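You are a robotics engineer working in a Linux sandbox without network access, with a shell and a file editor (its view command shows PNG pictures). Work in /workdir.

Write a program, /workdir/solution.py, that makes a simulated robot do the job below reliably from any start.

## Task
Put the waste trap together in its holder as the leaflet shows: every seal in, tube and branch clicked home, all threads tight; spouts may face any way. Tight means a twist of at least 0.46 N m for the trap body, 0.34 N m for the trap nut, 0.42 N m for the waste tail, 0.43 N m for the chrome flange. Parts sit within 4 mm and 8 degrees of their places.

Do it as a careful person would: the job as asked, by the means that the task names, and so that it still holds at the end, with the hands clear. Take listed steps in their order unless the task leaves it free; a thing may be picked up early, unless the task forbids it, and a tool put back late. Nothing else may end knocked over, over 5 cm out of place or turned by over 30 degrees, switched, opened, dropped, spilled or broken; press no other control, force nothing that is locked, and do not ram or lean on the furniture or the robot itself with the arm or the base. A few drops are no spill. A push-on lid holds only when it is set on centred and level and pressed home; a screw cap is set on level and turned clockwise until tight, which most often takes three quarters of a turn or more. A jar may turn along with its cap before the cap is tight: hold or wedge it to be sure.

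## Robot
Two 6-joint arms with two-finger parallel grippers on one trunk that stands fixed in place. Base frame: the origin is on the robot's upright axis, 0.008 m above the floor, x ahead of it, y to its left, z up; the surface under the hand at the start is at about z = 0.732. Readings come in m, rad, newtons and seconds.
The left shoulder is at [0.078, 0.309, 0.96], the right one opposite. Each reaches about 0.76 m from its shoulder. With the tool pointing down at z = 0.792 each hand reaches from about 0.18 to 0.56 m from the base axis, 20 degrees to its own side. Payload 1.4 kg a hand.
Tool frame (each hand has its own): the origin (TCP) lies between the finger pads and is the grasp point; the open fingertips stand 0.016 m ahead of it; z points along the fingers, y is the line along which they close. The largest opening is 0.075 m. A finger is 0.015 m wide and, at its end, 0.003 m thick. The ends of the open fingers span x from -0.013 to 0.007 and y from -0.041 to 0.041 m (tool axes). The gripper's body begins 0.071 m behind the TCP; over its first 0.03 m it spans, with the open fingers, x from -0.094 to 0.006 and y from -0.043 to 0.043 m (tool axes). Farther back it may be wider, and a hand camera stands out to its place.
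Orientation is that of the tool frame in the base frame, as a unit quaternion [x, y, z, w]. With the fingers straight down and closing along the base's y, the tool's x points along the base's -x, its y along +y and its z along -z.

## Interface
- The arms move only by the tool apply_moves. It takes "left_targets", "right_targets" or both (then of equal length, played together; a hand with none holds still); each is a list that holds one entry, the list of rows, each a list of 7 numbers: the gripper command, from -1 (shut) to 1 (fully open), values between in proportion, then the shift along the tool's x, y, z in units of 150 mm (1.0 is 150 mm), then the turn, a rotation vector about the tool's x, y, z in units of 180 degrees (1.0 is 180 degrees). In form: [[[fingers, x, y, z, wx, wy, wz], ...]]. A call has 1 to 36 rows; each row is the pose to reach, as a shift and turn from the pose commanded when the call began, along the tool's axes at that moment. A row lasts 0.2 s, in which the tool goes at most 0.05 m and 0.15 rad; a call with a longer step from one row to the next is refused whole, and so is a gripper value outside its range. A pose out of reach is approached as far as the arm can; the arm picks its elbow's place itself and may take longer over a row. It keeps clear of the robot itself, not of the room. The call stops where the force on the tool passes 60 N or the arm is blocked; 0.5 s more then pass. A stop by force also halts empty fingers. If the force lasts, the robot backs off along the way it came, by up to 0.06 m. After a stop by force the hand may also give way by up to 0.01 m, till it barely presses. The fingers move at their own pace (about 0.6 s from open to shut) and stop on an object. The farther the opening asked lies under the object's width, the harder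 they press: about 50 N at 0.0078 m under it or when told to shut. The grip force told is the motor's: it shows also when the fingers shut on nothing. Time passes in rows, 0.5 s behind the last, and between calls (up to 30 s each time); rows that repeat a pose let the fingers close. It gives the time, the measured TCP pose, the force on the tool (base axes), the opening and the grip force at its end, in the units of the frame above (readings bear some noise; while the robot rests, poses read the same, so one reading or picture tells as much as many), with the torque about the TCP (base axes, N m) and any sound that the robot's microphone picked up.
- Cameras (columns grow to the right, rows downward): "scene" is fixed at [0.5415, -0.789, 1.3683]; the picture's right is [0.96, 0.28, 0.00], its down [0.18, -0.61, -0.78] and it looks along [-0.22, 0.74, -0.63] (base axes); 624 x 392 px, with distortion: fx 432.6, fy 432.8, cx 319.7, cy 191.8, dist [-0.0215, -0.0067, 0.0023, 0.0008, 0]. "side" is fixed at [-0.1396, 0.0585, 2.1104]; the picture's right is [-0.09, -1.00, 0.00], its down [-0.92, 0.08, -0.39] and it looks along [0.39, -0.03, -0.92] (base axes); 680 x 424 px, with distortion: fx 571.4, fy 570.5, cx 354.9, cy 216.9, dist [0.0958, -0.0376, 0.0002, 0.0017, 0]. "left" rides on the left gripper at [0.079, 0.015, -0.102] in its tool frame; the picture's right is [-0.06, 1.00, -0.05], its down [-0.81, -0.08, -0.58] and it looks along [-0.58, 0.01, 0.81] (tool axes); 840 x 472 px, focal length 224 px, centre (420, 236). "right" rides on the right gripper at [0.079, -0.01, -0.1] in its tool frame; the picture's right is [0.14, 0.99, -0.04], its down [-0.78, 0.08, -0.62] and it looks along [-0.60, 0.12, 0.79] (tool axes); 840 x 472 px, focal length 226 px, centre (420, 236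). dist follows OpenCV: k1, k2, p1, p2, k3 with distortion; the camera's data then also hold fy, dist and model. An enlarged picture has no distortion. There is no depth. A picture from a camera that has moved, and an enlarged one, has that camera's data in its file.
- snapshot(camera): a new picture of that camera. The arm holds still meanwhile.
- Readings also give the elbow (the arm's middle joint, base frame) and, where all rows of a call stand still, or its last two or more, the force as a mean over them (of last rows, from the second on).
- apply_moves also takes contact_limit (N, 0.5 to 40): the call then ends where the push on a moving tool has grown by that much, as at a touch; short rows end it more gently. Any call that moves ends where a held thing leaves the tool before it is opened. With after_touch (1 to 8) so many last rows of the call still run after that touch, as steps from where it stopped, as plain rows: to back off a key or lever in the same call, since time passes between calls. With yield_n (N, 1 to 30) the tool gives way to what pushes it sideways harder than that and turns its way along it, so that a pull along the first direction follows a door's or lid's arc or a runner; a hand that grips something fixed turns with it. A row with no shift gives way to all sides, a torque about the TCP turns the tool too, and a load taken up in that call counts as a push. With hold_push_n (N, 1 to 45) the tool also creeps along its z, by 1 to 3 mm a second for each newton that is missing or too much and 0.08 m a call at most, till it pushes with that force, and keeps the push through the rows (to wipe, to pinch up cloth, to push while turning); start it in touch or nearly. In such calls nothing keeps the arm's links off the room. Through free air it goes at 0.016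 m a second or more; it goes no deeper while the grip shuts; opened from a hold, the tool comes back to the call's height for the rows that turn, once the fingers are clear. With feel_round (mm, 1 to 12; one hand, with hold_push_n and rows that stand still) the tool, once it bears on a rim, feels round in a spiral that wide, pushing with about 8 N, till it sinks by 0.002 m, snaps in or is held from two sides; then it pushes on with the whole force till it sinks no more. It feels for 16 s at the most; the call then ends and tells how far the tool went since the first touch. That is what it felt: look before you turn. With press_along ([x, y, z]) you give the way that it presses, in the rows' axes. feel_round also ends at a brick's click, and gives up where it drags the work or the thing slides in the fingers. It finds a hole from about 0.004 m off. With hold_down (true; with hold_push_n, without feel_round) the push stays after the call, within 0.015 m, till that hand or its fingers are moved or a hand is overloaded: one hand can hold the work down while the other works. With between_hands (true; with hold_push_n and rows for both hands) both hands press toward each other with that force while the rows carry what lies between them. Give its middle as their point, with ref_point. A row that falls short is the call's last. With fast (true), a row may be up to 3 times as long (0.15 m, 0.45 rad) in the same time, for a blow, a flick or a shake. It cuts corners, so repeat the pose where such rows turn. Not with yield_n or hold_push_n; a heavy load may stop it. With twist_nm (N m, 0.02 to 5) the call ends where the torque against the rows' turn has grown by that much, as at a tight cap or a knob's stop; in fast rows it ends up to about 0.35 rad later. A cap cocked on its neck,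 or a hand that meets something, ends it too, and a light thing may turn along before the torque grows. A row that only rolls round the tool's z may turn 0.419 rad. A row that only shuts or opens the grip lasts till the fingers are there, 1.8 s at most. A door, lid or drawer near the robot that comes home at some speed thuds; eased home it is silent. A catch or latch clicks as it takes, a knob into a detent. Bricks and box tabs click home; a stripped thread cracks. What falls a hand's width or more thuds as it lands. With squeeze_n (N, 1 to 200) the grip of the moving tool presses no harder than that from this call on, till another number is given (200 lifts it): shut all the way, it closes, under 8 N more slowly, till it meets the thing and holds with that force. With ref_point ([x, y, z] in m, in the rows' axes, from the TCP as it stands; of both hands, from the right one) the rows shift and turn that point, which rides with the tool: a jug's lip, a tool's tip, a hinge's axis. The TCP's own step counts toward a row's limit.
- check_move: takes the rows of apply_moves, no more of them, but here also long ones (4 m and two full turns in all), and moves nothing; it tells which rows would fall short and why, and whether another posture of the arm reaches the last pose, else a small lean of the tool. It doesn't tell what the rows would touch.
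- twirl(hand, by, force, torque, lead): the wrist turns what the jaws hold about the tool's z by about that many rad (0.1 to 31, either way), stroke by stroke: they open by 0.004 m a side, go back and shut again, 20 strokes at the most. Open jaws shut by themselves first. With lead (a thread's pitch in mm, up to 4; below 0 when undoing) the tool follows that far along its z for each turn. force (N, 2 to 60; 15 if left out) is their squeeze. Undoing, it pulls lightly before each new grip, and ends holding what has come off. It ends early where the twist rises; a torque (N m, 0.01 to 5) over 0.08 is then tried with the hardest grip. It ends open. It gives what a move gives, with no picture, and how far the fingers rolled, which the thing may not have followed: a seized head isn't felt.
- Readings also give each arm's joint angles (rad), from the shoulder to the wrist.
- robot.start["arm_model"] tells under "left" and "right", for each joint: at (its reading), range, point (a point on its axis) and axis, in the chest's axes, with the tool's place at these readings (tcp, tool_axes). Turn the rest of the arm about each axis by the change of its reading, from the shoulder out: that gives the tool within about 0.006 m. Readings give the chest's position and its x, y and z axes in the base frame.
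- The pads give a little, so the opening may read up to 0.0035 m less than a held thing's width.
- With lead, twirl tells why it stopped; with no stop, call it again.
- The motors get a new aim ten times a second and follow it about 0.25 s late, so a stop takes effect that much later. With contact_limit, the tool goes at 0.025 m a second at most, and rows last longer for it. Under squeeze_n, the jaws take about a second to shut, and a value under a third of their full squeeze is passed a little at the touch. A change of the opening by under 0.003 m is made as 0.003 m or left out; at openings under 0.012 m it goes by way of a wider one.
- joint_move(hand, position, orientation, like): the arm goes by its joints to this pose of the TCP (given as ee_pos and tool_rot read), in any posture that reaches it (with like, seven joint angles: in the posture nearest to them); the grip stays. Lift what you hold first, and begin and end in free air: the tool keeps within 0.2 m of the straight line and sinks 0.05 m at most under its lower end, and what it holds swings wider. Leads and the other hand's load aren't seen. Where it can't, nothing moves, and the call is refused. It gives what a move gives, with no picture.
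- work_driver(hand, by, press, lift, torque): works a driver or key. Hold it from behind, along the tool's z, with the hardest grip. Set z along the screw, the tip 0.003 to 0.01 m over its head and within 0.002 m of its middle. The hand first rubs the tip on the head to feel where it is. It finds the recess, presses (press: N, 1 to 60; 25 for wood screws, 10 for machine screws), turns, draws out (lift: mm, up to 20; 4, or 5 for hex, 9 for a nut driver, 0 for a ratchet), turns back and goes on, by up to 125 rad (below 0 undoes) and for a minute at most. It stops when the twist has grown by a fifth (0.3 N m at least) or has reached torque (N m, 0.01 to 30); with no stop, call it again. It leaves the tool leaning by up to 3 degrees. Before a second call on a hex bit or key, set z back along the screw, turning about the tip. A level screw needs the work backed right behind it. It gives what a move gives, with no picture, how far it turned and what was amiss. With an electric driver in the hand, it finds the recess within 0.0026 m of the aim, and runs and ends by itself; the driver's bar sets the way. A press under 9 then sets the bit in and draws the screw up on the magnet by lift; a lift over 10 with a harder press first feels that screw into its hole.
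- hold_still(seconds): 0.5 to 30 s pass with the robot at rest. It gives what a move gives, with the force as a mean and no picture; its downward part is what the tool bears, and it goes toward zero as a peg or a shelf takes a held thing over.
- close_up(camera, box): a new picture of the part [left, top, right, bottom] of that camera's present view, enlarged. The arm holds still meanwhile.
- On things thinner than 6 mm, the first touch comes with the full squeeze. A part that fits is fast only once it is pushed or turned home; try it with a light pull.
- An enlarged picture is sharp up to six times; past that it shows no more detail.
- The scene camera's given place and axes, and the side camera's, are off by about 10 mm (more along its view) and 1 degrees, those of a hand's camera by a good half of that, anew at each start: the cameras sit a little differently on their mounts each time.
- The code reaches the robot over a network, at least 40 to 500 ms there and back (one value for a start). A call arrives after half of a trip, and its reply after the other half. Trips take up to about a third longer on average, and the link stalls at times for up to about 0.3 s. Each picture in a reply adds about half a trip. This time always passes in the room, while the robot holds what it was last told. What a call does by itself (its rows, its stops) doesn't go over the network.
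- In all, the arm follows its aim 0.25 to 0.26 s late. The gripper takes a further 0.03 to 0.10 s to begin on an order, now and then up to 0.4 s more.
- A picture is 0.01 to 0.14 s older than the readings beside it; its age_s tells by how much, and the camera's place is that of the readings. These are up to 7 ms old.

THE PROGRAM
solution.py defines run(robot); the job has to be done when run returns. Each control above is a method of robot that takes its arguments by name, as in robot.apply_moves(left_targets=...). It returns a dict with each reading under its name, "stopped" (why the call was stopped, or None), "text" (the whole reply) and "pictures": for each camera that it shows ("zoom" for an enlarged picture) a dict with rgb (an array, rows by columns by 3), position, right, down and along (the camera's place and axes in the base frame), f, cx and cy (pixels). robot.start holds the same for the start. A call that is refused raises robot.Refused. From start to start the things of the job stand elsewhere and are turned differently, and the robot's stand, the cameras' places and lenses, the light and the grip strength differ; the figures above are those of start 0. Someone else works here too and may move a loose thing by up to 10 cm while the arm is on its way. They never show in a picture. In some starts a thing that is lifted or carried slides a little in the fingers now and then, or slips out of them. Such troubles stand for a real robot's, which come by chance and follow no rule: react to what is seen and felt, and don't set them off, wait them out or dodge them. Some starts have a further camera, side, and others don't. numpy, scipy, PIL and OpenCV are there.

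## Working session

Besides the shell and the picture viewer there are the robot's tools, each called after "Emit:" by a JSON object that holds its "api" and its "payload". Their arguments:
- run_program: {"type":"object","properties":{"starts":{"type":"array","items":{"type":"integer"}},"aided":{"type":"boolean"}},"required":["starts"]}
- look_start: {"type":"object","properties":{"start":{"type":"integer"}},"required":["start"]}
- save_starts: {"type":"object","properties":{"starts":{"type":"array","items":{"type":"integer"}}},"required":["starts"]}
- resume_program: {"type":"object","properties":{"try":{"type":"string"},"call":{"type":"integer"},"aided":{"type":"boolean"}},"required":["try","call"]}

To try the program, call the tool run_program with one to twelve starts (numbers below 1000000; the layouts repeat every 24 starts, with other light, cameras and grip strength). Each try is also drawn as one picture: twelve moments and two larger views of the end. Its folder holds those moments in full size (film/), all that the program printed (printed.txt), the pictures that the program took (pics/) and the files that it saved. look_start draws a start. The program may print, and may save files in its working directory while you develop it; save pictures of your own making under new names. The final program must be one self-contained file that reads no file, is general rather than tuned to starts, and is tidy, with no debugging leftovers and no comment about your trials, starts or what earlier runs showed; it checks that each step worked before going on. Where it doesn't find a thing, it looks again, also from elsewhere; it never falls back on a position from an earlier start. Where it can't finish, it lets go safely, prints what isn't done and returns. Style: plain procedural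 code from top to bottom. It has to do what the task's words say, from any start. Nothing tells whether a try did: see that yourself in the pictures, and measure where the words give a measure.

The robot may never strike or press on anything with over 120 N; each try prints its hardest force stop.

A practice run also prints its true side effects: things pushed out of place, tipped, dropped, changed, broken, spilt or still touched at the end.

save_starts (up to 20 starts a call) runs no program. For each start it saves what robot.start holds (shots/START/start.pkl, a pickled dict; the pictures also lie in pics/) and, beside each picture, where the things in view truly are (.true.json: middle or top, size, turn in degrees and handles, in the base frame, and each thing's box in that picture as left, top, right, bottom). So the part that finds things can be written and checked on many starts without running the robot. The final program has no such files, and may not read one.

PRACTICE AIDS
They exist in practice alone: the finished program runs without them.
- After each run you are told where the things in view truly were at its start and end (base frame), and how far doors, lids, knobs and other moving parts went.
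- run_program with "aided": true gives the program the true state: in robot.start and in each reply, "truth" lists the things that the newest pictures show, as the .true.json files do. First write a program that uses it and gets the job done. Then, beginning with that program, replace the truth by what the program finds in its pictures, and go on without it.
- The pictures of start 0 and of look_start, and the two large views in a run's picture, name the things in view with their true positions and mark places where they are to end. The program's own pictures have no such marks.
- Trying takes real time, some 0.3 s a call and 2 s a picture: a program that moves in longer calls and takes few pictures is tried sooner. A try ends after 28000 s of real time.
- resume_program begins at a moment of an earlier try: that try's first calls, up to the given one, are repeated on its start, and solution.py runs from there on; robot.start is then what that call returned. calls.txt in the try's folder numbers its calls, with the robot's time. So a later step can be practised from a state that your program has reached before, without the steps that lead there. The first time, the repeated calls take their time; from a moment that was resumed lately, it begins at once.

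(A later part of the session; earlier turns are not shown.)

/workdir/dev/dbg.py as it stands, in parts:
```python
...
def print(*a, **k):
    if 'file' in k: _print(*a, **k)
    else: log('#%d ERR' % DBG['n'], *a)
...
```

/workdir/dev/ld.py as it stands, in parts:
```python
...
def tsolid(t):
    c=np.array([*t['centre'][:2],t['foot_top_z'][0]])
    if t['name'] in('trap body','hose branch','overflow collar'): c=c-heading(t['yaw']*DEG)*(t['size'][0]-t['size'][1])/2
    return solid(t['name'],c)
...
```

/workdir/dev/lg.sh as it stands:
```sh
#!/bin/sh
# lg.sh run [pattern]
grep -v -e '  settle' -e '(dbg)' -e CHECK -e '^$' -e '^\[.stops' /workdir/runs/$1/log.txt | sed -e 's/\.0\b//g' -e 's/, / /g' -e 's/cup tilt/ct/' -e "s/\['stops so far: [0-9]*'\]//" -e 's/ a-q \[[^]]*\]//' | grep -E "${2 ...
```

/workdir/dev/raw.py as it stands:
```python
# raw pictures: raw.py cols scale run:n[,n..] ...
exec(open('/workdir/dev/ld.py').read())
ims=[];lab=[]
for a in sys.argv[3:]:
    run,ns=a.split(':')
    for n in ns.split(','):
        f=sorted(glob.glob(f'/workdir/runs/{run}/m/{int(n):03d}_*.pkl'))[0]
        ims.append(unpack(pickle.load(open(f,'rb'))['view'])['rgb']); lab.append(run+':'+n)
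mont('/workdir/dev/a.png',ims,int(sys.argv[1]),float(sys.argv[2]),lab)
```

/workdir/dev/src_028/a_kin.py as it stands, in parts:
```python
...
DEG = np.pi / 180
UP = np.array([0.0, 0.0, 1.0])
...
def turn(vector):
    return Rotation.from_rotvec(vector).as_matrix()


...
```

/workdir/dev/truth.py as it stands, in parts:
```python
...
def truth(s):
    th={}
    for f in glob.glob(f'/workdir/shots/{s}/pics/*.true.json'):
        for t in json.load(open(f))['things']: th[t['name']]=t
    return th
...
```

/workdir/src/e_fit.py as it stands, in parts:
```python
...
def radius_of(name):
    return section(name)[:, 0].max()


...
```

```bash
cd /workdir && python3 - <<'EOF'
exec(open('/workdir/dev/ld.py').read())
T=TR.truth(0); print(T['green work board'], T['trap nut']['foot_top_z'])
for s in range(24):
    T=TR.truth(s); b=T.get('green work board')
    if not b: continue
    A=turn((b['yaw']+90)*DEG*UP); o=[]
    for n in TR.NAMES[1:]:
        if n in T:
            p=tsolid(T[n])['foot']; l=(p-b['centre'])@A; m=(np.array([b['size'][1],b['size'][0]])/2-np.abs(l[:2])).min()
            if m<radius_of(n)+.022: o.append('%s %.0f'%(n.split()[0],m*1e3))
    print(s,o)
EOF
sh dev/lg.sh 033_start2 'ERR|RESULT|PICK|CRASH|on trap|started' 120 | head -40
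```

```text
{'name': 'green work board', 'centre': [0.417, -0.021, 0.745], 'size': [0.76, 0.345, 0.027], 'yaw': -101.0, 'tilt': 0, 'foot_top_z': [0.732, 0.759], 'box': [0, 124, 360, 311]} [0.743, 0.767]
0 ['waste 12', 'overflow 46']
1 ['trap 18', 'dip 7', 'waste 28', 'overflow 32', 'chrome 20', 'basin 34']
2 ['hose 17', 'overflow 43']
3 ['trap 29', 'overflow 39']
4 ['waste 47', 'overflow 45', 'chrome 27', 'basin 39']
5 ['hose 25', 'waste 28', 'chrome 50', 'basin 35']
6 ['hose 31', 'waste 36', 'overflow 30', 'chrome 19']
8 ['dip 14', 'overflow -13', 'chrome 41']
9 ['trap 27', 'hose 36', 'basin 0']
11 ['hose 19', 'waste 41', 'overflow 29']
13 ['dip 15', 'waste 37']
14 ['trap 24', 'chrome 45']
15 ['dip 17', 'hose 37', 'chrome 37']
16 ['hose 20', 'waste 26', 'overflow 33', 'chrome 14']
17 ['waste 29', 'chrome 26', 'basin 35']
18 ['trap 20', 'overflow 40', 'basin 40']
20 ['hose 47', 'waste 25', 'overflow -31', 'basin 11']
21 ['dip 30', 'trap 32', 'hose 41', 'overflow 29', 'chrome 45', 'basin 36']
22 ['hose 33', 'overflow 36', 'basin 34']
23 ['dip 8', 'waste 35', 'overflow 26', 'chrome 22']
#2 PICK black cup seal left lean 15 1 t 5
#29 on trap black cup seal [1.4 -6.1] 21 0.5 T [2 -1 -6] t21 ct0
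RESULT black cup seal T [2 -1 -6] t21 ct0 seat 16 t 35 19:49:29
#29 PICK trap body left lean 25 0 t 35
#49 started? 0 [5.8 1.3] askew 2 T [1 -3 1] t7 ct0 T [1 0 -6] t19 ct0
#74 started? 1 [1 1.6] askew 5 T [-0 -2 1] t4 ct0 T [3 -2 -6] t21 ct0
#95 started? 2 [2.6 2.2] askew 2 T [-1 0 2] t6 ct0 T [4 -2 -6] t21 ct0
#97 ERR Mishap: the trap body would not start on the trap cup.
#107 on trap black cup seal [3.5 -6.1] 21 0.49 T [4 -2 -6] t21 ct0
RESULT black cup seal T [4 -2 -6] t21 ct0 seat 16 t 119 19:53:47
#107 PICK trap body left lean 15 0 t 119
#134 started? 0 [1 0.3] askew 1 T [-2 1 1] t1 ct0 T [4 -2 -6] t21 ct0
#155 started? 1 [1.6 0.5] askew 1 T [-2 1 1] t1 ct0 T [4 -1 -6] t21 ct0
#175 started? 2 [2.9 0.6] askew 1 T [-3 1 1] t1 ct0 T [4 -1 -6] t21 ct0
#177 ERR Mishap: the trap body would not start on the trap cup.
#187 on trap black cup seal [3.5 -6.1] 21 0.49 T [4 -1 -6] t21 ct0
RESULT black cup seal T [4 -1 -6] t21 ct0 seat 16 t 204 19:58:32
#187 PICK trap body left lean 15 0 t 204
#213 started? 0 [2.4 1.1] askew 2 T [-1 1 1] t1 ct0 T [4 -1 -6] t21 ct0
#233 started? 1 [3.3 0.3] askew 3 T [-2 2 1] t2 ct0 T [4 -2 -6] t21 ct0
#252 started? 2 [2.3 0.1] askew 1 T [-0 0 0] t4 ct0 T [4 -1 -6] t21 ct0
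#254 ERR Mishap: the trap body would not start on the trap cup.
#264 on trap black cup seal [3.5 -6.1] 21 0.49 T [3 -1 -6] t21 ct0
RESULT black cup seal T [3 -1 -6] t21 ct0 seat 16 t 289 20:02:25
#264 PICK trap body left lean 15 0 t 289
#288 started? 0 [1.8 0.5] askew 3 T [-1 0 1] t2 ct0 T [3 -1 -6] t21 ct0
#306 started? 1 [3.4 0.9] askew 2 T [-3 2 1] t1 ct0 T [3 -1 -6] t21 ct0
#325 started? 2 [3.5 1.1] askew 1 T [-3 2 1] t1 ct0 T [3 -1 -6] t21 ct0
#327 ERR Mishap: the trap body would not start on the trap cup.
#337 on trap black cup seal [3 -6.1] 21 0.49 T [3 -1 -6] t21 ct0
RESULT black cup seal T [3 -1 -6] t21 ct0 seat 16 t 369 20:06:37
#337 PICK trap body left lean 15 0 t 369
#360 started? 0 [1.3 0.8] askew 1 T [-1 0 1] t1 ct0 T [3 -1 -6] t21 ct0
#381 started? 1 [2.5 1.3] askew 1 T [-2 1 1] t1 ct0 T [3 -1 -6] t21 ct0
#400 started? 2 [2.5 1.3] askew 1 T [-2 2 1] t1 ct0 T [4 0 -6] t21 ct0
#402 ERR Mishap: the trap body would not start on the trap cup.
#412 on trap black cup seal [2.9 -6.1] 21 0.43 T [3 -1 -6] t21 ct0
RESULT black cup seal T [3 -1 -6] t21 ct0 seat 16 t 452 20:10:22
#412 PICK trap body left lean 15 0 t 452
#443 started? 0 [1.4 1.2] askew 2 T [-0 -0 1] t2 ct0 T [3 -1 -6] t21 ct0
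```

```bash
cd /workdir
python3 dev/raw.py 3 .55 033_start2:29,49,107 033_start3:31; grep -h 'on trap' runs/033_start{1,5,12,14}/log.txt | sed 's/, / /g; s/\.0\b//g' | cut -c1-100
```

```text
#25 on trap black cup seal [0.6 -5.4] 11 0.67 T [-1 0 -5] t11 ct0
#319 on trap red pipe seal [1.1 0.9] 11 0.68 T [-1 -1 2] t11 ct0
#387 on trap yellow slip ring [0.4 -37.2] 2 0.49 T [0 1 -37] t3 ct0
#29 on trap black cup seal [3.5 -6] 23 0.56 T [1 4 -5] t23 ct0
#108 on trap black cup seal [2.2 -5.6] 13 0.62 T [0 3 -4] t13 ct0
#181 on trap black cup seal [1.1 -7.9] 6 0.81 T [0 0 -6] t6 ct0
#334 on trap red pipe seal [4.7 -7.3] 52 0.56 T [-1 7 -7] t52 ct0
#347 on trap red pipe seal [0.7 -31.9] 1 0.01 T [-26 137 -130] t90 ct0
#349 on trap red pipe seal [14.6 -13.3] 83 0.02 T [-26 137 -130] t90 ct0
#352 on trap red pipe seal [14.7 -14.4] 83 0 T [-26 137 -130] t90 ct0
#27 on trap black cup seal [0.7 -6.8] 20 0.75 T [0 1 -7] t20 ct0
#198 on trap red pipe seal [0.5 -5.9] 21 0.51 T [-1 1 -5] t21 ct0
#266 on trap red pipe seal [0.4 -8.6] 10 0.69 T [0 0 -8] t10 ct0
#293 on trap yellow slip ring [0.8 -37.9] 0 0.58 T [0 -1 -38] t0 ct0
#378 on trap blue washer [0.1 -16.4] 0 0.72 T [0 -0 -16] t0 ct0
#462 on trap overflow collar [1 -24.5] 0 0.73 T [1 -0 -24] t0 ct0
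#509 on trap orange sink seal [1.1 -2.2] 6 0.74 T [-1 1 -2] t6 ct0
#605 on trap basin stopper [0.6 -6.8] 5 0.6 T [0 0 -7] t6 ct0
#25 on trap black cup seal [0.3 -5.7] 11 0.66 T [0 -1 -6] t11 ct0
#151 on trap red pipe seal [1.5 -5] 22 0.64 T [0 -3 -4] t22 ct0
#226 on trap red pipe seal [0.5 -7.7] 10 0.75 T [0 0 -8] t10 ct0
#261 on trap yellow slip ring [0.4 -37.3] 0 0.41 T [1 0 -38] t0 ct0
#358 on trap blue washer [0.8 -16.5] 0 0.72 T [-0 -0 -16] t0 ct0
#428 on trap overflow collar [1.1 -24.4] 0 0.66 T [0 -0 -24] t0 ct0
#465 on trap orange sink seal [0.8 -2.2] 6 0.56 T [-2 -1 -2] t6 ct0
#564 on trap basin stopper [0 -7.6] 1 0.57 T [0 0 -8] t1 ct0
```

View /workdir/dev/a.png

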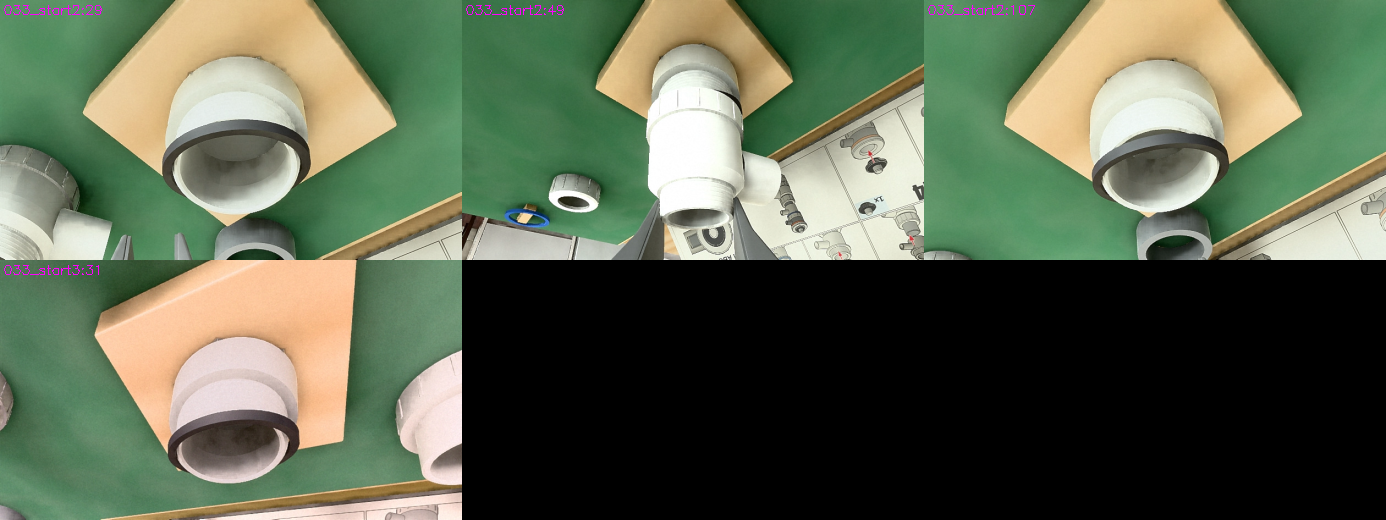

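```bash
cd /workdir && f(){ awk "/#$2 /,/#$3 /" runs/$1/log.txt | grep -v -e '  settle' -e '^$' | sed -e 's/\.0\b//g' -e 's/, / /g' | cut -c1-105; }; f 033_start2 29 49 >/dev/null; awk '/#29 PICK/,/#49 started/' runs/033_start2/log.txt | grep -v '^$' | sed -e 's/\.0\b//g' -e 's/, / /g' | cut -c1-100; echo; awk '/PICK yellow/{c++} c==1' runs/033_start12/log.txt | grep -v -e '  settle' -e '^$' | sed -e 's/\.0\b//g' -e 's/, / /g' | cut -c1-100 | head -36; sh dev/lg.sh 033_start14 'started' 100;  sh dev/lg.sh 033_start1 'started' 100; sh dev/lg.sh 033_start12 'started' 100 | tail -7
```

```text
#29 PICK trap body left lean 25 0 t 35
  settle 2 [2.7 0 8] [-0.1 -0.1 0.3]
#37 picked gap 40.2 off [-1.1 -0.6 0.5] [0.9 1.9 -0.4]
#39 joint [-3.8 1.1 24.8] 1 F [-0 0 -0] ax [0.9 0.3] T [-4 1 26] t1 ct0
  settle 0 [-0.9 -0 -0.4] [-0.9 -0 -0.4]
#41 joint [-0.7 0 9.4] 1 F [0 0 -0] ax [0.7 0.2] T [-0 -0 10] t1 ct0
  settle 1 [-0.6 -0.4 5.4] [-0.7 0.1 0.4]
    press aim -2.6 at 2.6 aside 7.3 push 0 [0.2 -0.8 3.9] T [2 -2 2] t5 ct0
    press aim -4.4 at 1.8 aside 6.3 push 1.4 [0.7 -0.5 1.8] T [1 -2 1] t5 ct2
    press aim -5.2 at 1 aside 7.2 push 3.1 [-0.2 -0.1 4.7] T [1 -2 0] t6 ct1
    press aim -6 at 0.6 aside 8.8 push 4.8 [0.3 -0.9 8.4] T [2 -3 1] t7 ct0
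    press aim -6.4 at 0.4 aside 9.4 push 6.5 [-0.3 -0.4 8.7] T [2 -3 1] t7 ct0
#49 started? 0 [5.8 1.3] askew 2 T [1 -3 1] t7 ct0 T [1 0 -6] t19 ct0

#198 PICK yellow slip ring left lean 25 0 t 319
#208 picked gap 37.4 off [-0.7 -0.1 -0.6] [0.1 -0.9 -0]
#210 joint [-0.6 -3.2 32.4] 0 F [-1 0 -0] ax [0 0.1] T [-2 -3 32] t1 ct0
#213 joint [-0.6 -0.3 8.2] 1 F [1 -0 -0] ax [0 0.1] T [-1 -1 8] t1 ct0
    press aim -2.3 at 2.7 aside 1.3 push 0 [-0.8 0.4 0.8] T [1 -2 3] t1 ct0
    press aim -4.3 at 2.3 aside 2.5 push 1.4 [-2.3 1.3 2.4] T [1 -3 3] t1 ct0
    press aim -4.7 at 2.3 aside 3.6 push 3.1 [0.6 -0.2 4.2] T [1 -4 3] t1 ct0
    press aim -4.7 at 2.1 aside 4.1 push 5 [0 -0.5 7.5] T [2 -4 2] t1 ct0
    press aim -4.9 at 1.6 aside 4.2 push 6.9 [-2.2 1.3 9.2] T [3 -4 2] t1 ct0
#222 started? 0 [3.5 2.4] askew 0 T [3 -4 2] t1 ct0 T [0 1 -6] t21 ct0
#225 joint [-3.1 1.4 7] 13 F [1 -0 1] ax [0.3 -0] T [-3 1 7] t13 ct0
    press aim -3.7 at 1.9 aside 5.1 push 0 [-0.9 0 4.7] T [2 -3 2] t2 ct1
    press aim -5.1 at 1.7 aside 3.5 push 1.5 [-1.4 -0.7 4.9] T [3 -3 2] t2 ct1
    press aim -5.3 at 1.4 aside 3.3 push 3.3 [-2.1 0.9 5.4] T [2 -3 1] t2 ct0
    press aim -5.6 at 1 aside 3.1 push 5.1 [-2.2 1.1 8] T [2 -4 1] t2 ct0
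    press aim -6 at 0.9 aside 4.1 push 6.9 [-1.3 0.2 8.3] T [2 -4 1] t2 ct0
#238 started? 1 [3.2 1.4] askew 1 T [2 -4 1] t2 ct0 T [-1 0 -6] t17 ct0
#243 joint [-3.6 1.2 6.1] 13 F [1 -0 -0] ax [0.5 0.1] T [-4 1 6] t13 ct0
    press aim -6.8 at -0.6 aside 7.5 push 0 [-1.6 0.3 1.8] T [8 -4 0] t2 ct0
    press aim -7 at -0.7 aside 7.2 push 1.7 [-0.7 0.1 2.5] T [7 -4 0] t1 ct0
    press aim -7 at -0.5 aside 7.2 push 3.4 [-0.8 0.3 5] T [8 -4 0] t1 ct1
    press aim -7 at -0.9 aside 7.6 push 5.1 [-1.3 -0.2 7.4] T [8 -4 0] t1 ct0
    press aim -7 at -0.7 aside 7.6 push 6.8 [1 -1.1 8] T [7 -4 0] t1 ct0
#255 started? 2 [7 0] askew 1 T [8 -3 0] t1 ct0 T [0 0 -8] t10 ct0
#257 ERR Mishap: the yellow slip ring would not start on the dip tube.
#266 on trap red pipe seal [0.4 -8.6] 10 0.69 T [0 0 -8] t10 ct0
RESULT red pipe seal T [0 0 -8] t10 ct0 seat 43.5 t 398 20:06:22
CHECKPOINT 266 red pipe seal
#47 started? 0 [0.2 -4.7] askew 1 T [-0 -0 -6] t0 ct0 T [0 0 -9] t0 ct0
#119 started? 0 [1.3 -7.4] askew 1 T [-0 0 -7] t0 ct0 T [0 -0 -13] t0 ct0
#179 started? 0 [1.7 3.2] askew 0 T [0 2 4] t0 ct0 T [-1 -3 -4] t21 ct0
#196 started? 1 [0.4 2.3] askew 0 T [0 3 1] t1 ct0 T [1 -1 -6] t18 ct0
#213 started? 2 [2.9 -0.1] askew 1 T [3 3 0] t1 ct0 T [-1 0 -8] t10 ct0
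#251 started? 0 [0.5 -6.4] askew 1 T [0 1 -6] t1 ct0 T [-1 0 -11] t1 ct0
#280 started? 0 [1 -10.8] askew 1 T [-1 0 -31] t1 ct0 T [0 0 -38] t0 ct0
#332 started? 0 [1.8 -10] askew 1 T [0 0 -10] t2 ct0 T [0 0 -54] t0 ct0
#355 started? 0 [0.7 -7.8] askew 1 T [-0 1 -8] t1 ct0 T [0 0 -16] t0 ct0
#376 started? 0 [0.8 -5.5] askew 1 T [-0 -0 -6] t1 ct1 T [-0 1 -16] t1 ct1
#424 started? 0 [0.2 -7.6] askew 1 T [-0 1 -8] t1 ct0 T [0 1 -12] t0 ct0
#486 started? 0 [0.6 -9.5] askew 1 T [0 0 -10] t1 ct0 T [-2 -1 -2] t6 ct0
#552 started? 0 [3.8 -6.2] askew 1 T [-1 -2 -5] t1 ct0 T [0 0 -18] t0 ct0
#45 started? 0 [2.1 -6] askew 1 T [-0 -1 -6] t0 ct0 T [0 -1 -10] t0 ct0
#179 started? 0 [0.9 -7.5] askew 1 T [1 1 -7] t179 ct0 T [-1 -1 -13] t0 ct0
#260 started? 0 [1.4 -8] askew 1 T [1 0 -8] t1 ct0 T [-1 1 -13] t0 ct0
#348 started? 0 [4.6 4.6] askew 2 T [3 0 1] t3 ct0 T [-1 0 -6] t6 ct0
#375 started? 1 [1.6 -7] askew 1 T [1 0 -17] t1 ct1 T [0 0 -23] t5 ct1
#411 started? 0 [2 -10.8] askew 1 T [-1 0 -31] t2 ct0 T [0 0 -37] t3 ct0
#472 started? 0 [0.7 -7.2] askew 1 T [0 1 -6] t1 ct0 T [0 0 -54] t0 ct0
#349 started? 0 [0.8 -9.3] askew 1 T [-1 0 -9] t1 ct0 T [0 0 -54] t0 ct0
#376 started? 0 [1.6 -7.6] askew 1 T [1 1 -8] t1 ct0 T [-0 -1 -16] t0 ct0
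#392 started? 0 [1.3 -5.1] askew 1 T [0 -0 -6] t1 ct1 T [0 -0 -16] t1 ct1
#458 started? 0 [0.9 -7.2] askew 0 T [-0 -0 -7] t0 ct0 T [1 -0 -12] t0 ct0
#537 started? 0 [3.1 -12] askew 1 T [0 0 -12] t1 ct1 T [-1 1 -2] t4 ct1
#586 started? 0 [2.7 -3] askew 1 T [-4 3 -1] t1 ct0 T [0 0 -18] t0 ct0
#598 started? 1 [2.1 -4.5] askew 2 T [-3 2 -2] t1 ct1 T [0 1 -18] t1 ct1
```

```bash
cd /workdir && wc -l src/*.py && cat src/a_kin.py src/b_arm.py
```

```text
    92 src/a_kin.py
   258 src/b_arm.py
    61 src/d_shape.py
   254 src/e_fit.py
   113 src/f_cal.py
   246 src/g_find.py
   242 src/h_plan.py
    79 src/i_survey.py
   274 src/j_work.py
   398 src/k_fit.py
    15 src/z_main.py
  2032 total
import cv2
import numpy as np
from scipy import ndimage
from scipy.optimize import linear_sum_assignment
from scipy.spatial.transform import Rotation

MM = 0.001
DEG = np.pi / 180
UP = np.array([0.0, 0.0, 1.0])
HANDS = ("left", "right")
SIDE = {"left": 1, "right": -1}
FULL_GAP = 0.075
PINCH = np.array([0.0, 0.0, 0.008])  # the spot between the pads through which a held part's axis runs

# Arm: swing, shoulder, elbow, wrist pitch, wrist yaw, roll (the same signs for both arms).
UPPER_ARM, FOREARM, ELBOW_KINK = 0.264, 0.2522, 0.2402
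WRIST_LINK, HAND_LINK, HAND_OFFSET = 0.074, 0.1664, 0.044
JOINT_LOW = np.array([-2.0, -1.536, 0.45, -1.536, -1.536, -2.059])
JOINT_HIGH = np.array([2.0, 2.059, 3.054, 1.536, 1.536, 2.059])

# What the program knows: the robot, its last reply, the hands, the board and the parts.
world = {}


# ---------------------------------------------------------------- geometry

def unit(v):
    return v / np.maximum(np.linalg.norm(v, axis=-1, keepdims=True), 1e-12)


def turn(vector):
    return Rotation.from_rotvec(vector).as_matrix()


def turn_vector(matrix):
    return Rotation.from_matrix(matrix).as_rotvec()


def heading(angle):
    return np.stack([np.cos(angle), np.sin(angle), 0.0 * angle], -1)


def tool_axes(azimuth, lean):
    """Tool axes with a level closing line; the fingers lean from straight down toward the azimuth."""
    azimuth, lean = np.broadcast_arrays(np.asarray(azimuth, float), np.asarray(lean, float))
    ahead, cos, sin = heading(azimuth), np.cos(lean)[..., None], np.sin(lean)[..., None]
    return np.stack([-cos * ahead - sin * UP, heading(azimuth + np.pi / 2), sin * ahead - cos * UP], -1)


def shoulder(hand):
    return np.array([0.06, 0.3 * SIDE[hand], 0.96])


def arm_at(hand, q):
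    """Tool position, tool axes, and the shoulder, elbow, wrist and hand joints' places."""
    swing, lift, bend, pitch, yaw, roll = np.moveaxis(np.asarray(q, float), -1, 0)
    out, across = heading(swing), heading(swing + np.pi / 2)

    def direction(angle):
        return np.sin(angle)[..., None] * out + np.cos(angle)[..., None] * UP

    root = shoulder(hand) + 0.02 * out
    elbow = root + UPPER_ARM * direction(lift)
    wrist = elbow + FOREARM * direction(lift + bend - ELBOW_KINK)
    link, level_x = direction(lift + bend + pitch), direction(lift + bend + pitch + np.pi / 2)
    knuckle = wrist + WRIST_LINK * link
    z = np.cos(yaw)[..., None] * link + np.sin(yaw)[..., None] * across
    x = np.cos(roll)[..., None] * level_x + np.sin(roll)[..., None] * np.cross(z, level_x)
    axes = np.stack([x, np.cross(z, x), z], -1)
    return knuckle + HAND_LINK * z + HAND_OFFSET * x, axes, np.stack([root, elbow, wrist, knuckle], -2)


def joints_for(hand, position, axes):
    x, z = axes[..., 0], axes[..., 2]
    knuckle = position - HAND_LINK * z - HAND_OFFSET * x - shoulder(hand)
    swing = np.arctan2(knuckle[..., 1], knuckle[..., 0])
    out, across = heading(swing), heading(swing + np.pi / 2)
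    yaw = np.arcsin(np.clip((z * across).sum(-1), -1, 1))
    link = np.arctan2((z * out).sum(-1), z[..., 2])
    link = np.where(link < -np.pi / 4, link + 2 * np.pi, link)
    far = (knuckle * out).sum(-1) - 0.02 - WRIST_LINK * np.sin(link)
    high = knuckle[..., 2] - WRIST_LINK * np.cos(link)
    bend = np.arccos(np.clip((far ** 2 + high ** 2 - UPPER_ARM ** 2 - FOREARM ** 2) / (2 * UPPER_ARM * FOREARM), -1, 1))
    lift = np.arctan2(far, high) - np.arctan2(FOREARM * np.sin(bend), UPPER_ARM + FOREARM * np.cos(bend))
    level_x = np.cos(link)[..., None] * out - np.sin(link)[..., None] * UP
    roll = np.arctan2((x * np.cross(z, level_x)).sum(-1), (x * level_x).sum(-1))
    return np.stack([swing, lift, bend + ELBOW_KINK, link - lift - bend - ELBOW_KINK, yaw, roll], -1)


def joint_room(q):
    """How far, in rad, the joint that is nearest to an end of its range is from it."""
    return np.minimum(q - JOINT_LOW, JOINT_HIGH - q).min(-1)


# ---------------------------------------------------------------- readings and motion

JOINT_STIFFNESS = np.array([80.0, 80.0, 80.0, 10.0, 10.0, 10.0])  # N m per rad by which the command leads a joint
JOINT_LAG = np.array([0.22, 0.78, 0.66, 0.44, 0.4, 0.42]) * DEG  # how far friction holds a joint back
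JOINT_DROOP = np.array([0, 0.18, 0.2, 0, 0, 0]) * DEG
JOINT_PLAY = np.array([0.17, 0, 0, 0, 0, 0]) * DEG  # how far a link that gravity does not load trails its motor
JOINT_SAG = (0.5, 1.9, 2.1)  # degrees per metre of lever, for shoulder, elbow and wrist
FINE_JOINTS = [1, 3, 4]  # the joints that take small steps well
MOST_LEAD = 0.66  # rad by which the command may be pitched from the tool before the arm counts as blocked
WIND_UP = 0.05  # the gears give by this share of the command's lead


def call(control, **arguments):
    reply = getattr(world["robot"], control)(**arguments)
    if "time_s" in reply:
        world["reply"] = reply
        world["heard"] += "".join(line for line in reply["text"].splitlines() if line.startswith("heard"))
    return reply


def clicked():
    return "snap" in world["heard"] or "click" in world["heard"]


def reading(hand, name):
    return np.array(world["reply"][f"{hand}_{name}"], float)


def read_joints(hand):
    return joints_for(hand, reading(hand, "ee_pos"), Rotation.from_quat(reading(hand, "tool_rot")).as_matrix())


def trailing(hand):
    """How far the links are behind their motors."""
    return world[hand]["play"] + WIND_UP * (world[hand]["aim"] - read_joints(hand))


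def joint_errors(hand, q, fit):
    """What the true joint angles have beyond the motors' readings: zero offsets and sag."""
    _, axes, (root, elbow, wrist, knuckle) = arm_at(hand, q)
    out, weight = heading(q[0]), knuckle + 0.06 * axes[:, 2]
    levers = np.array([0.0, (0.6 * elbow + 0.6 * wrist + weight - 2.2 * root) @ out,
                       (0.5 * wrist + weight - 1.5 * elbow) @ out, (weight - wrist) @ out, 0.0, 0.0])
    return DEG * (fit[:6] + levers * np.array([0.0, *fit[12:15], 0.0, 0.0]))


def true_joints(hand):
    q = read_joints(hand) - trailing(hand)
    return q + joint_errors(hand, q, world[hand]["fit"])


def true_pose(hand):
    return arm_at(hand, true_joints(hand))[:2]


def motor_joints(hand, q):
    fit = world[hand]["fit"]
    return q - joint_errors(hand, q - joint_errors(hand, q, fit), fit)


def command(hand, waypoints, gap=None, grip=None, speed=1.0, rest=0, **options):
    """Lead the commanded joints through the waypoints, and return why the motion was stopped, if it was.

    The fingers go to the opening grip before the arm moves, or to the opening gap on the way.
    """
    state = world[hand]
    state["gap"] = next(opening for opening in (grip, gap, state["gap"]) if opening is not None)
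    line = [state["aim"]] * (1 if grip is None else 2)
    for q in waypoints:
        q = np.clip(q + max(JOINT_LOW[2] - q[2], 0) * np.array([0, -0.5, 1, -0.5, 0, 0]), JOINT_LOW, JOINT_HIGH)
        positions, axes, _ = arm_at(hand, np.linspace(line[-1], q, 9))
        shift = np.linalg.norm(np.diff(positions, axis=0), axis=1).max()
        swing = np.linalg.norm(turn_vector(axes[1:] @ axes[:-1].transpose(0, 2, 1)), axis=1).max()
        steps = max(1, int(np.ceil(8 * max(shift / 0.045, swing / 0.14) / speed)))
        line += list(np.linspace(line[-1], q, steps + 1)[1:])
    line = line[1:] + [line[-1]] * rest
    for first in range(0, len(line), 36):
        chunk = np.array(line[first:first + 36])
        origin, frame, _ = arm_at(hand, state["aim"])
        positions, axes, _ = arm_at(hand, chunk)
        rows = np.c_[np.full(len(chunk), 2 * state["gap"] / FULL_GAP - 1), (positions - origin) @ frame / 0.15,
                     turn_vector(frame.T @ axes) / np.pi]
        reply = call("apply_moves", **{f"{hand}_targets": [rows.tolist()]}, **options)
        for aim in chunk:
            lead = state["lead"] + aim - state["aim"]
            state.update(aim=aim, lead=np.clip(lead, -JOINT_LAG, JOINT_LAG))
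            state["play"] = np.clip(state["play"] + lead - state["lead"], -JOINT_PLAY, JOINT_PLAY)
        if reply["stopped"]:
            state.update(aim=read_joints(hand), lead=0.0, stopped=True)
        check_hold(hand)
        if reply["stopped"]:
            return reply["stopped"]
    return None


def renew_command(hand):
    """After a stop the commanded pose is only roughly known. In free air, set it to the pose that is read."""
    q = read_joints(hand)
    try:
        call("joint_move", hand=hand, position=reading(hand, "ee_pos").tolist(), orientation=reading(hand, "tool_rot").tolist(),
             like=reading(hand, "joint angles").tolist())
    except world["robot"].Refused:
        return
    world[hand].update(aim=q, lead=0.0, stopped=False)


def work_point(hand, q):
    """Where the held part's foot is, or else the spot between the fingertips."""
    position, axes, _ = arm_at(hand, q)
    return position + axes @ (world[hand]["load"]["foot"] if world[hand]["load"] else PINCH)


def jacobian(hand, q):
    """How the work point moves with each joint."""
    return (work_point(hand, q + 1e-5 * np.eye(6)) - work_point(hand, q)).T / 1e-5


def fine_step(hand, q, shift, joints=FINE_JOINTS):
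    """The turns of some joints that shift the work point; two joints see to the level part of the shift only."""
    step = np.zeros(6)
    step[joints] = np.linalg.lstsq(jacobian(hand, q)[:len(joints), joints], shift[:len(joints)], rcond=0.1)[0]
    return step


def without_jerks(hand, waypoints):
    """Swing and elbow jerk when they are asked for a small step: leave such steps to shoulder and wrist."""
    path, now = np.array(waypoints), true_joints(hand)
    for joint in np.eye(6)[[0, 2]]:
        spared = (path - now) * joint
        other = path - spared + [fine_step(hand, q, jacobian(hand, q) @ step) for q, step in zip(path, spared)]
        askew = np.linalg.norm(arm_at(hand, other)[1][..., 2] - arm_at(hand, path)[1][..., 2], axis=1).max()
        if askew < 1.5 * DEG and np.abs(work_point(hand, other) - work_point(hand, path)).max() < 0.5 * MM:
            path = other
    return path


def effort(hand, q, push, twist):
    """The lead with which the joints press down with a push (N) and turn clockwise with a twist (N m).

    A hard push slants a little along the fingers, so that the wrist can bear it.
    """
    upright = turn_vector(arm_at(hand, q + 1e-5 * np.eye(6))[1] @ arm_at(hand, q)[1].T)[:, 2] / 1e-5
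    lead = -(push * jacobian(hand, q)[2] + twist * upright) / JOINT_STIFFNESS
    ahead = heading(q[0]) @ jacobian(hand, q) / JOINT_STIFFNESS
    return lead + ahead * np.clip((MOST_LEAD - lead[1:4].sum()) / ahead[1:4].sum(), 0, 0.18 * push)


def go(hand, waypoints, push=0.0, twist=0.0, **options):
    """Move through true joint angles, leading each joint by what its friction holds back."""
    path, last = [], read_joints(hand) - trailing(hand)
    way = np.clip((world[hand]["aim"] - last + JOINT_DROOP) / (JOINT_LAG + JOINT_PLAY), -1, 1)
    for q, force, torque, _ in zip(without_jerks(hand, waypoints), *np.broadcast_arrays(push, twist, range(len(waypoints)))):
        motors = motor_joints(hand, q)
        way, last = np.clip(way + (motors - last) / (0.12 * DEG), -1, 1), motors
        path.append(motors + (JOINT_LAG + JOINT_PLAY) * way - JOINT_DROOP + effort(hand, q, force, torque))
    return command(hand, path, **options)


def miss(hand, q):
    """The way from the work point to where the true joint angles q would have it."""
    return work_point(hand, q) - work_point(hand, true_joints(hand))


def is_at(hand, q, sideways, upward):
    way = miss(hand, q)
    return np.hypot(*way[:2]) < sideways * MM and abs(way[2]) < upward * MM


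def settle(hand, q, sideways=1.2, upward=1.6, tries=4):
    """Correct the command until the work point is within so many millimetres of where the joint angles q have it."""
    if not is_at(hand, q, 7, 9):
        go(hand, [q], speed=0.3)
    for _ in range(tries):
        if is_at(hand, q, sideways, upward):
            break
        joints = FINE_JOINTS[1:] if is_at(hand, q, np.inf, upward) else FINE_JOINTS
        step = np.clip(fine_step(hand, true_joints(hand), miss(hand, q), joints), -1.5 * DEG, 1.5 * DEG)
        lead = world[hand]["aim"] - read_joints(hand) + JOINT_DROOP
        slack = np.clip(JOINT_LAG - lead * np.sign(step), 0, None) * np.sign(step)
        start = world[hand]["aim"] + slack * np.clip(np.abs(step) / (0.12 * DEG), 0, 1)
        if command(hand, [start + share * step for share in (0.4, 0.9)]):
            break


def rise(hand, height, **options):
    position, axes = true_pose(hand)
    for _ in range(3):
        start = true_pose(hand)[0]
        if not go(hand, [joints_for(hand, start + share * (position + height * UP - start), axes)
                         for share in (0.15, 0.5, 0.85, 1)], **options):
            break


def wake(robot):
    world.clear()
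    world.update(robot=robot, reply=robot.start, heard="", fitted=["trap cup"], missing=set(), missed=[], unseen=0)
    for hand in HANDS:
        model, picture = robot.start["arm_model"][hand], robot.start["pictures"][hand]
        axes = Rotation.from_matrix(np.transpose(model["tool_axes"])).as_matrix()
        position = np.add(model["tcp"], robot.start["chest position"])
        world[hand] = dict(aim=read_joints(hand), lead=0.0, play=0.0, gap=FULL_GAP, load=None, stopped=False,
                           fit=np.r_[np.zeros(12), JOINT_SAG], lens=picture,
                           mount=(axes.T @ (picture["position"] - position), axes.T @ told_axes(picture)))


# ---------------------------------------------------------------- cameras

def told_axes(picture):
    return Rotation.from_matrix(np.transpose([picture["right"], picture["down"], picture["along"]])).as_matrix()


def camera_on(hand, q, fit):
    """Place and axes of a hand's camera at true joint angles."""
    position, axes, _ = arm_at(hand, q)
    place, frame = world[hand]["mount"]
    axes = axes @ turn(fit[9:12] * DEG)
    return position + axes @ (place + fit[6:9] * MM), axes @ frame


def locate_camera(view, fit=None):
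    hand, q = view["hand"], view["motors"]
    fit = world[hand]["fit"] if fit is None else fit
    view["q"] = q + joint_errors(hand, q, fit)
    view["place"], view["axes"] = camera_on(hand, view["q"], fit)
    return view


def project(view, points):
    """Array coordinates (column, row) of points in a view."""
    seen = (points - view["place"]) @ view["axes"]
    return view["f"] * seen[..., :2] / np.maximum(seen[..., 2:], 1e-6) + view["centre"]


def rays(view, pixels):
    flat = (np.asarray(pixels, float) - view["centre"]) / view["f"]
    return unit(np.concatenate([flat, np.ones_like(flat[..., :1])], -1)) @ view["axes"].T


def look(hand, around=None):
    """A picture of the hand's camera, enlarged on the points given."""
    if around is None:
        picture = call("snapshot", camera=hand)["pictures"][hand]
    else:
        lens = world[hand]["lens"]
        size = np.array(lens["rgb"].shape[1::-1])
        wide = locate_camera(dict(hand=hand, motors=read_joints(hand), f=lens["f"], centre=size / 2))
        pixels = np.clip(project(wide, np.reshape(around, (-1, 3))), 0, size)
        half = size / 2 * np.clip((np.ptp(pixels, axis=0) / size).max(), 1 / 6, 0.95)
        middle = np.clip((pixels.min(0) + pixels.max(0)) / 2, half, size - half)
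        box = [int(round(v)) for v in (*(middle - half), *(middle + half))]
        picture = call("close_up", camera=hand, box=box)["pictures"]["zoom"]
    place, frame = world[hand]["mount"]
    axes = told_axes(picture) @ frame.T
    return locate_camera(dict(hand=hand, rgb=picture["rgb"], f=picture["f"], gap=float(reading(hand, "finger_gap")),
                              centre=np.array([picture["cx"], picture["cy"]]) - 0.5,
                              motors=joints_for(hand, picture["position"] - axes @ place, axes) - trailing(hand)))
```

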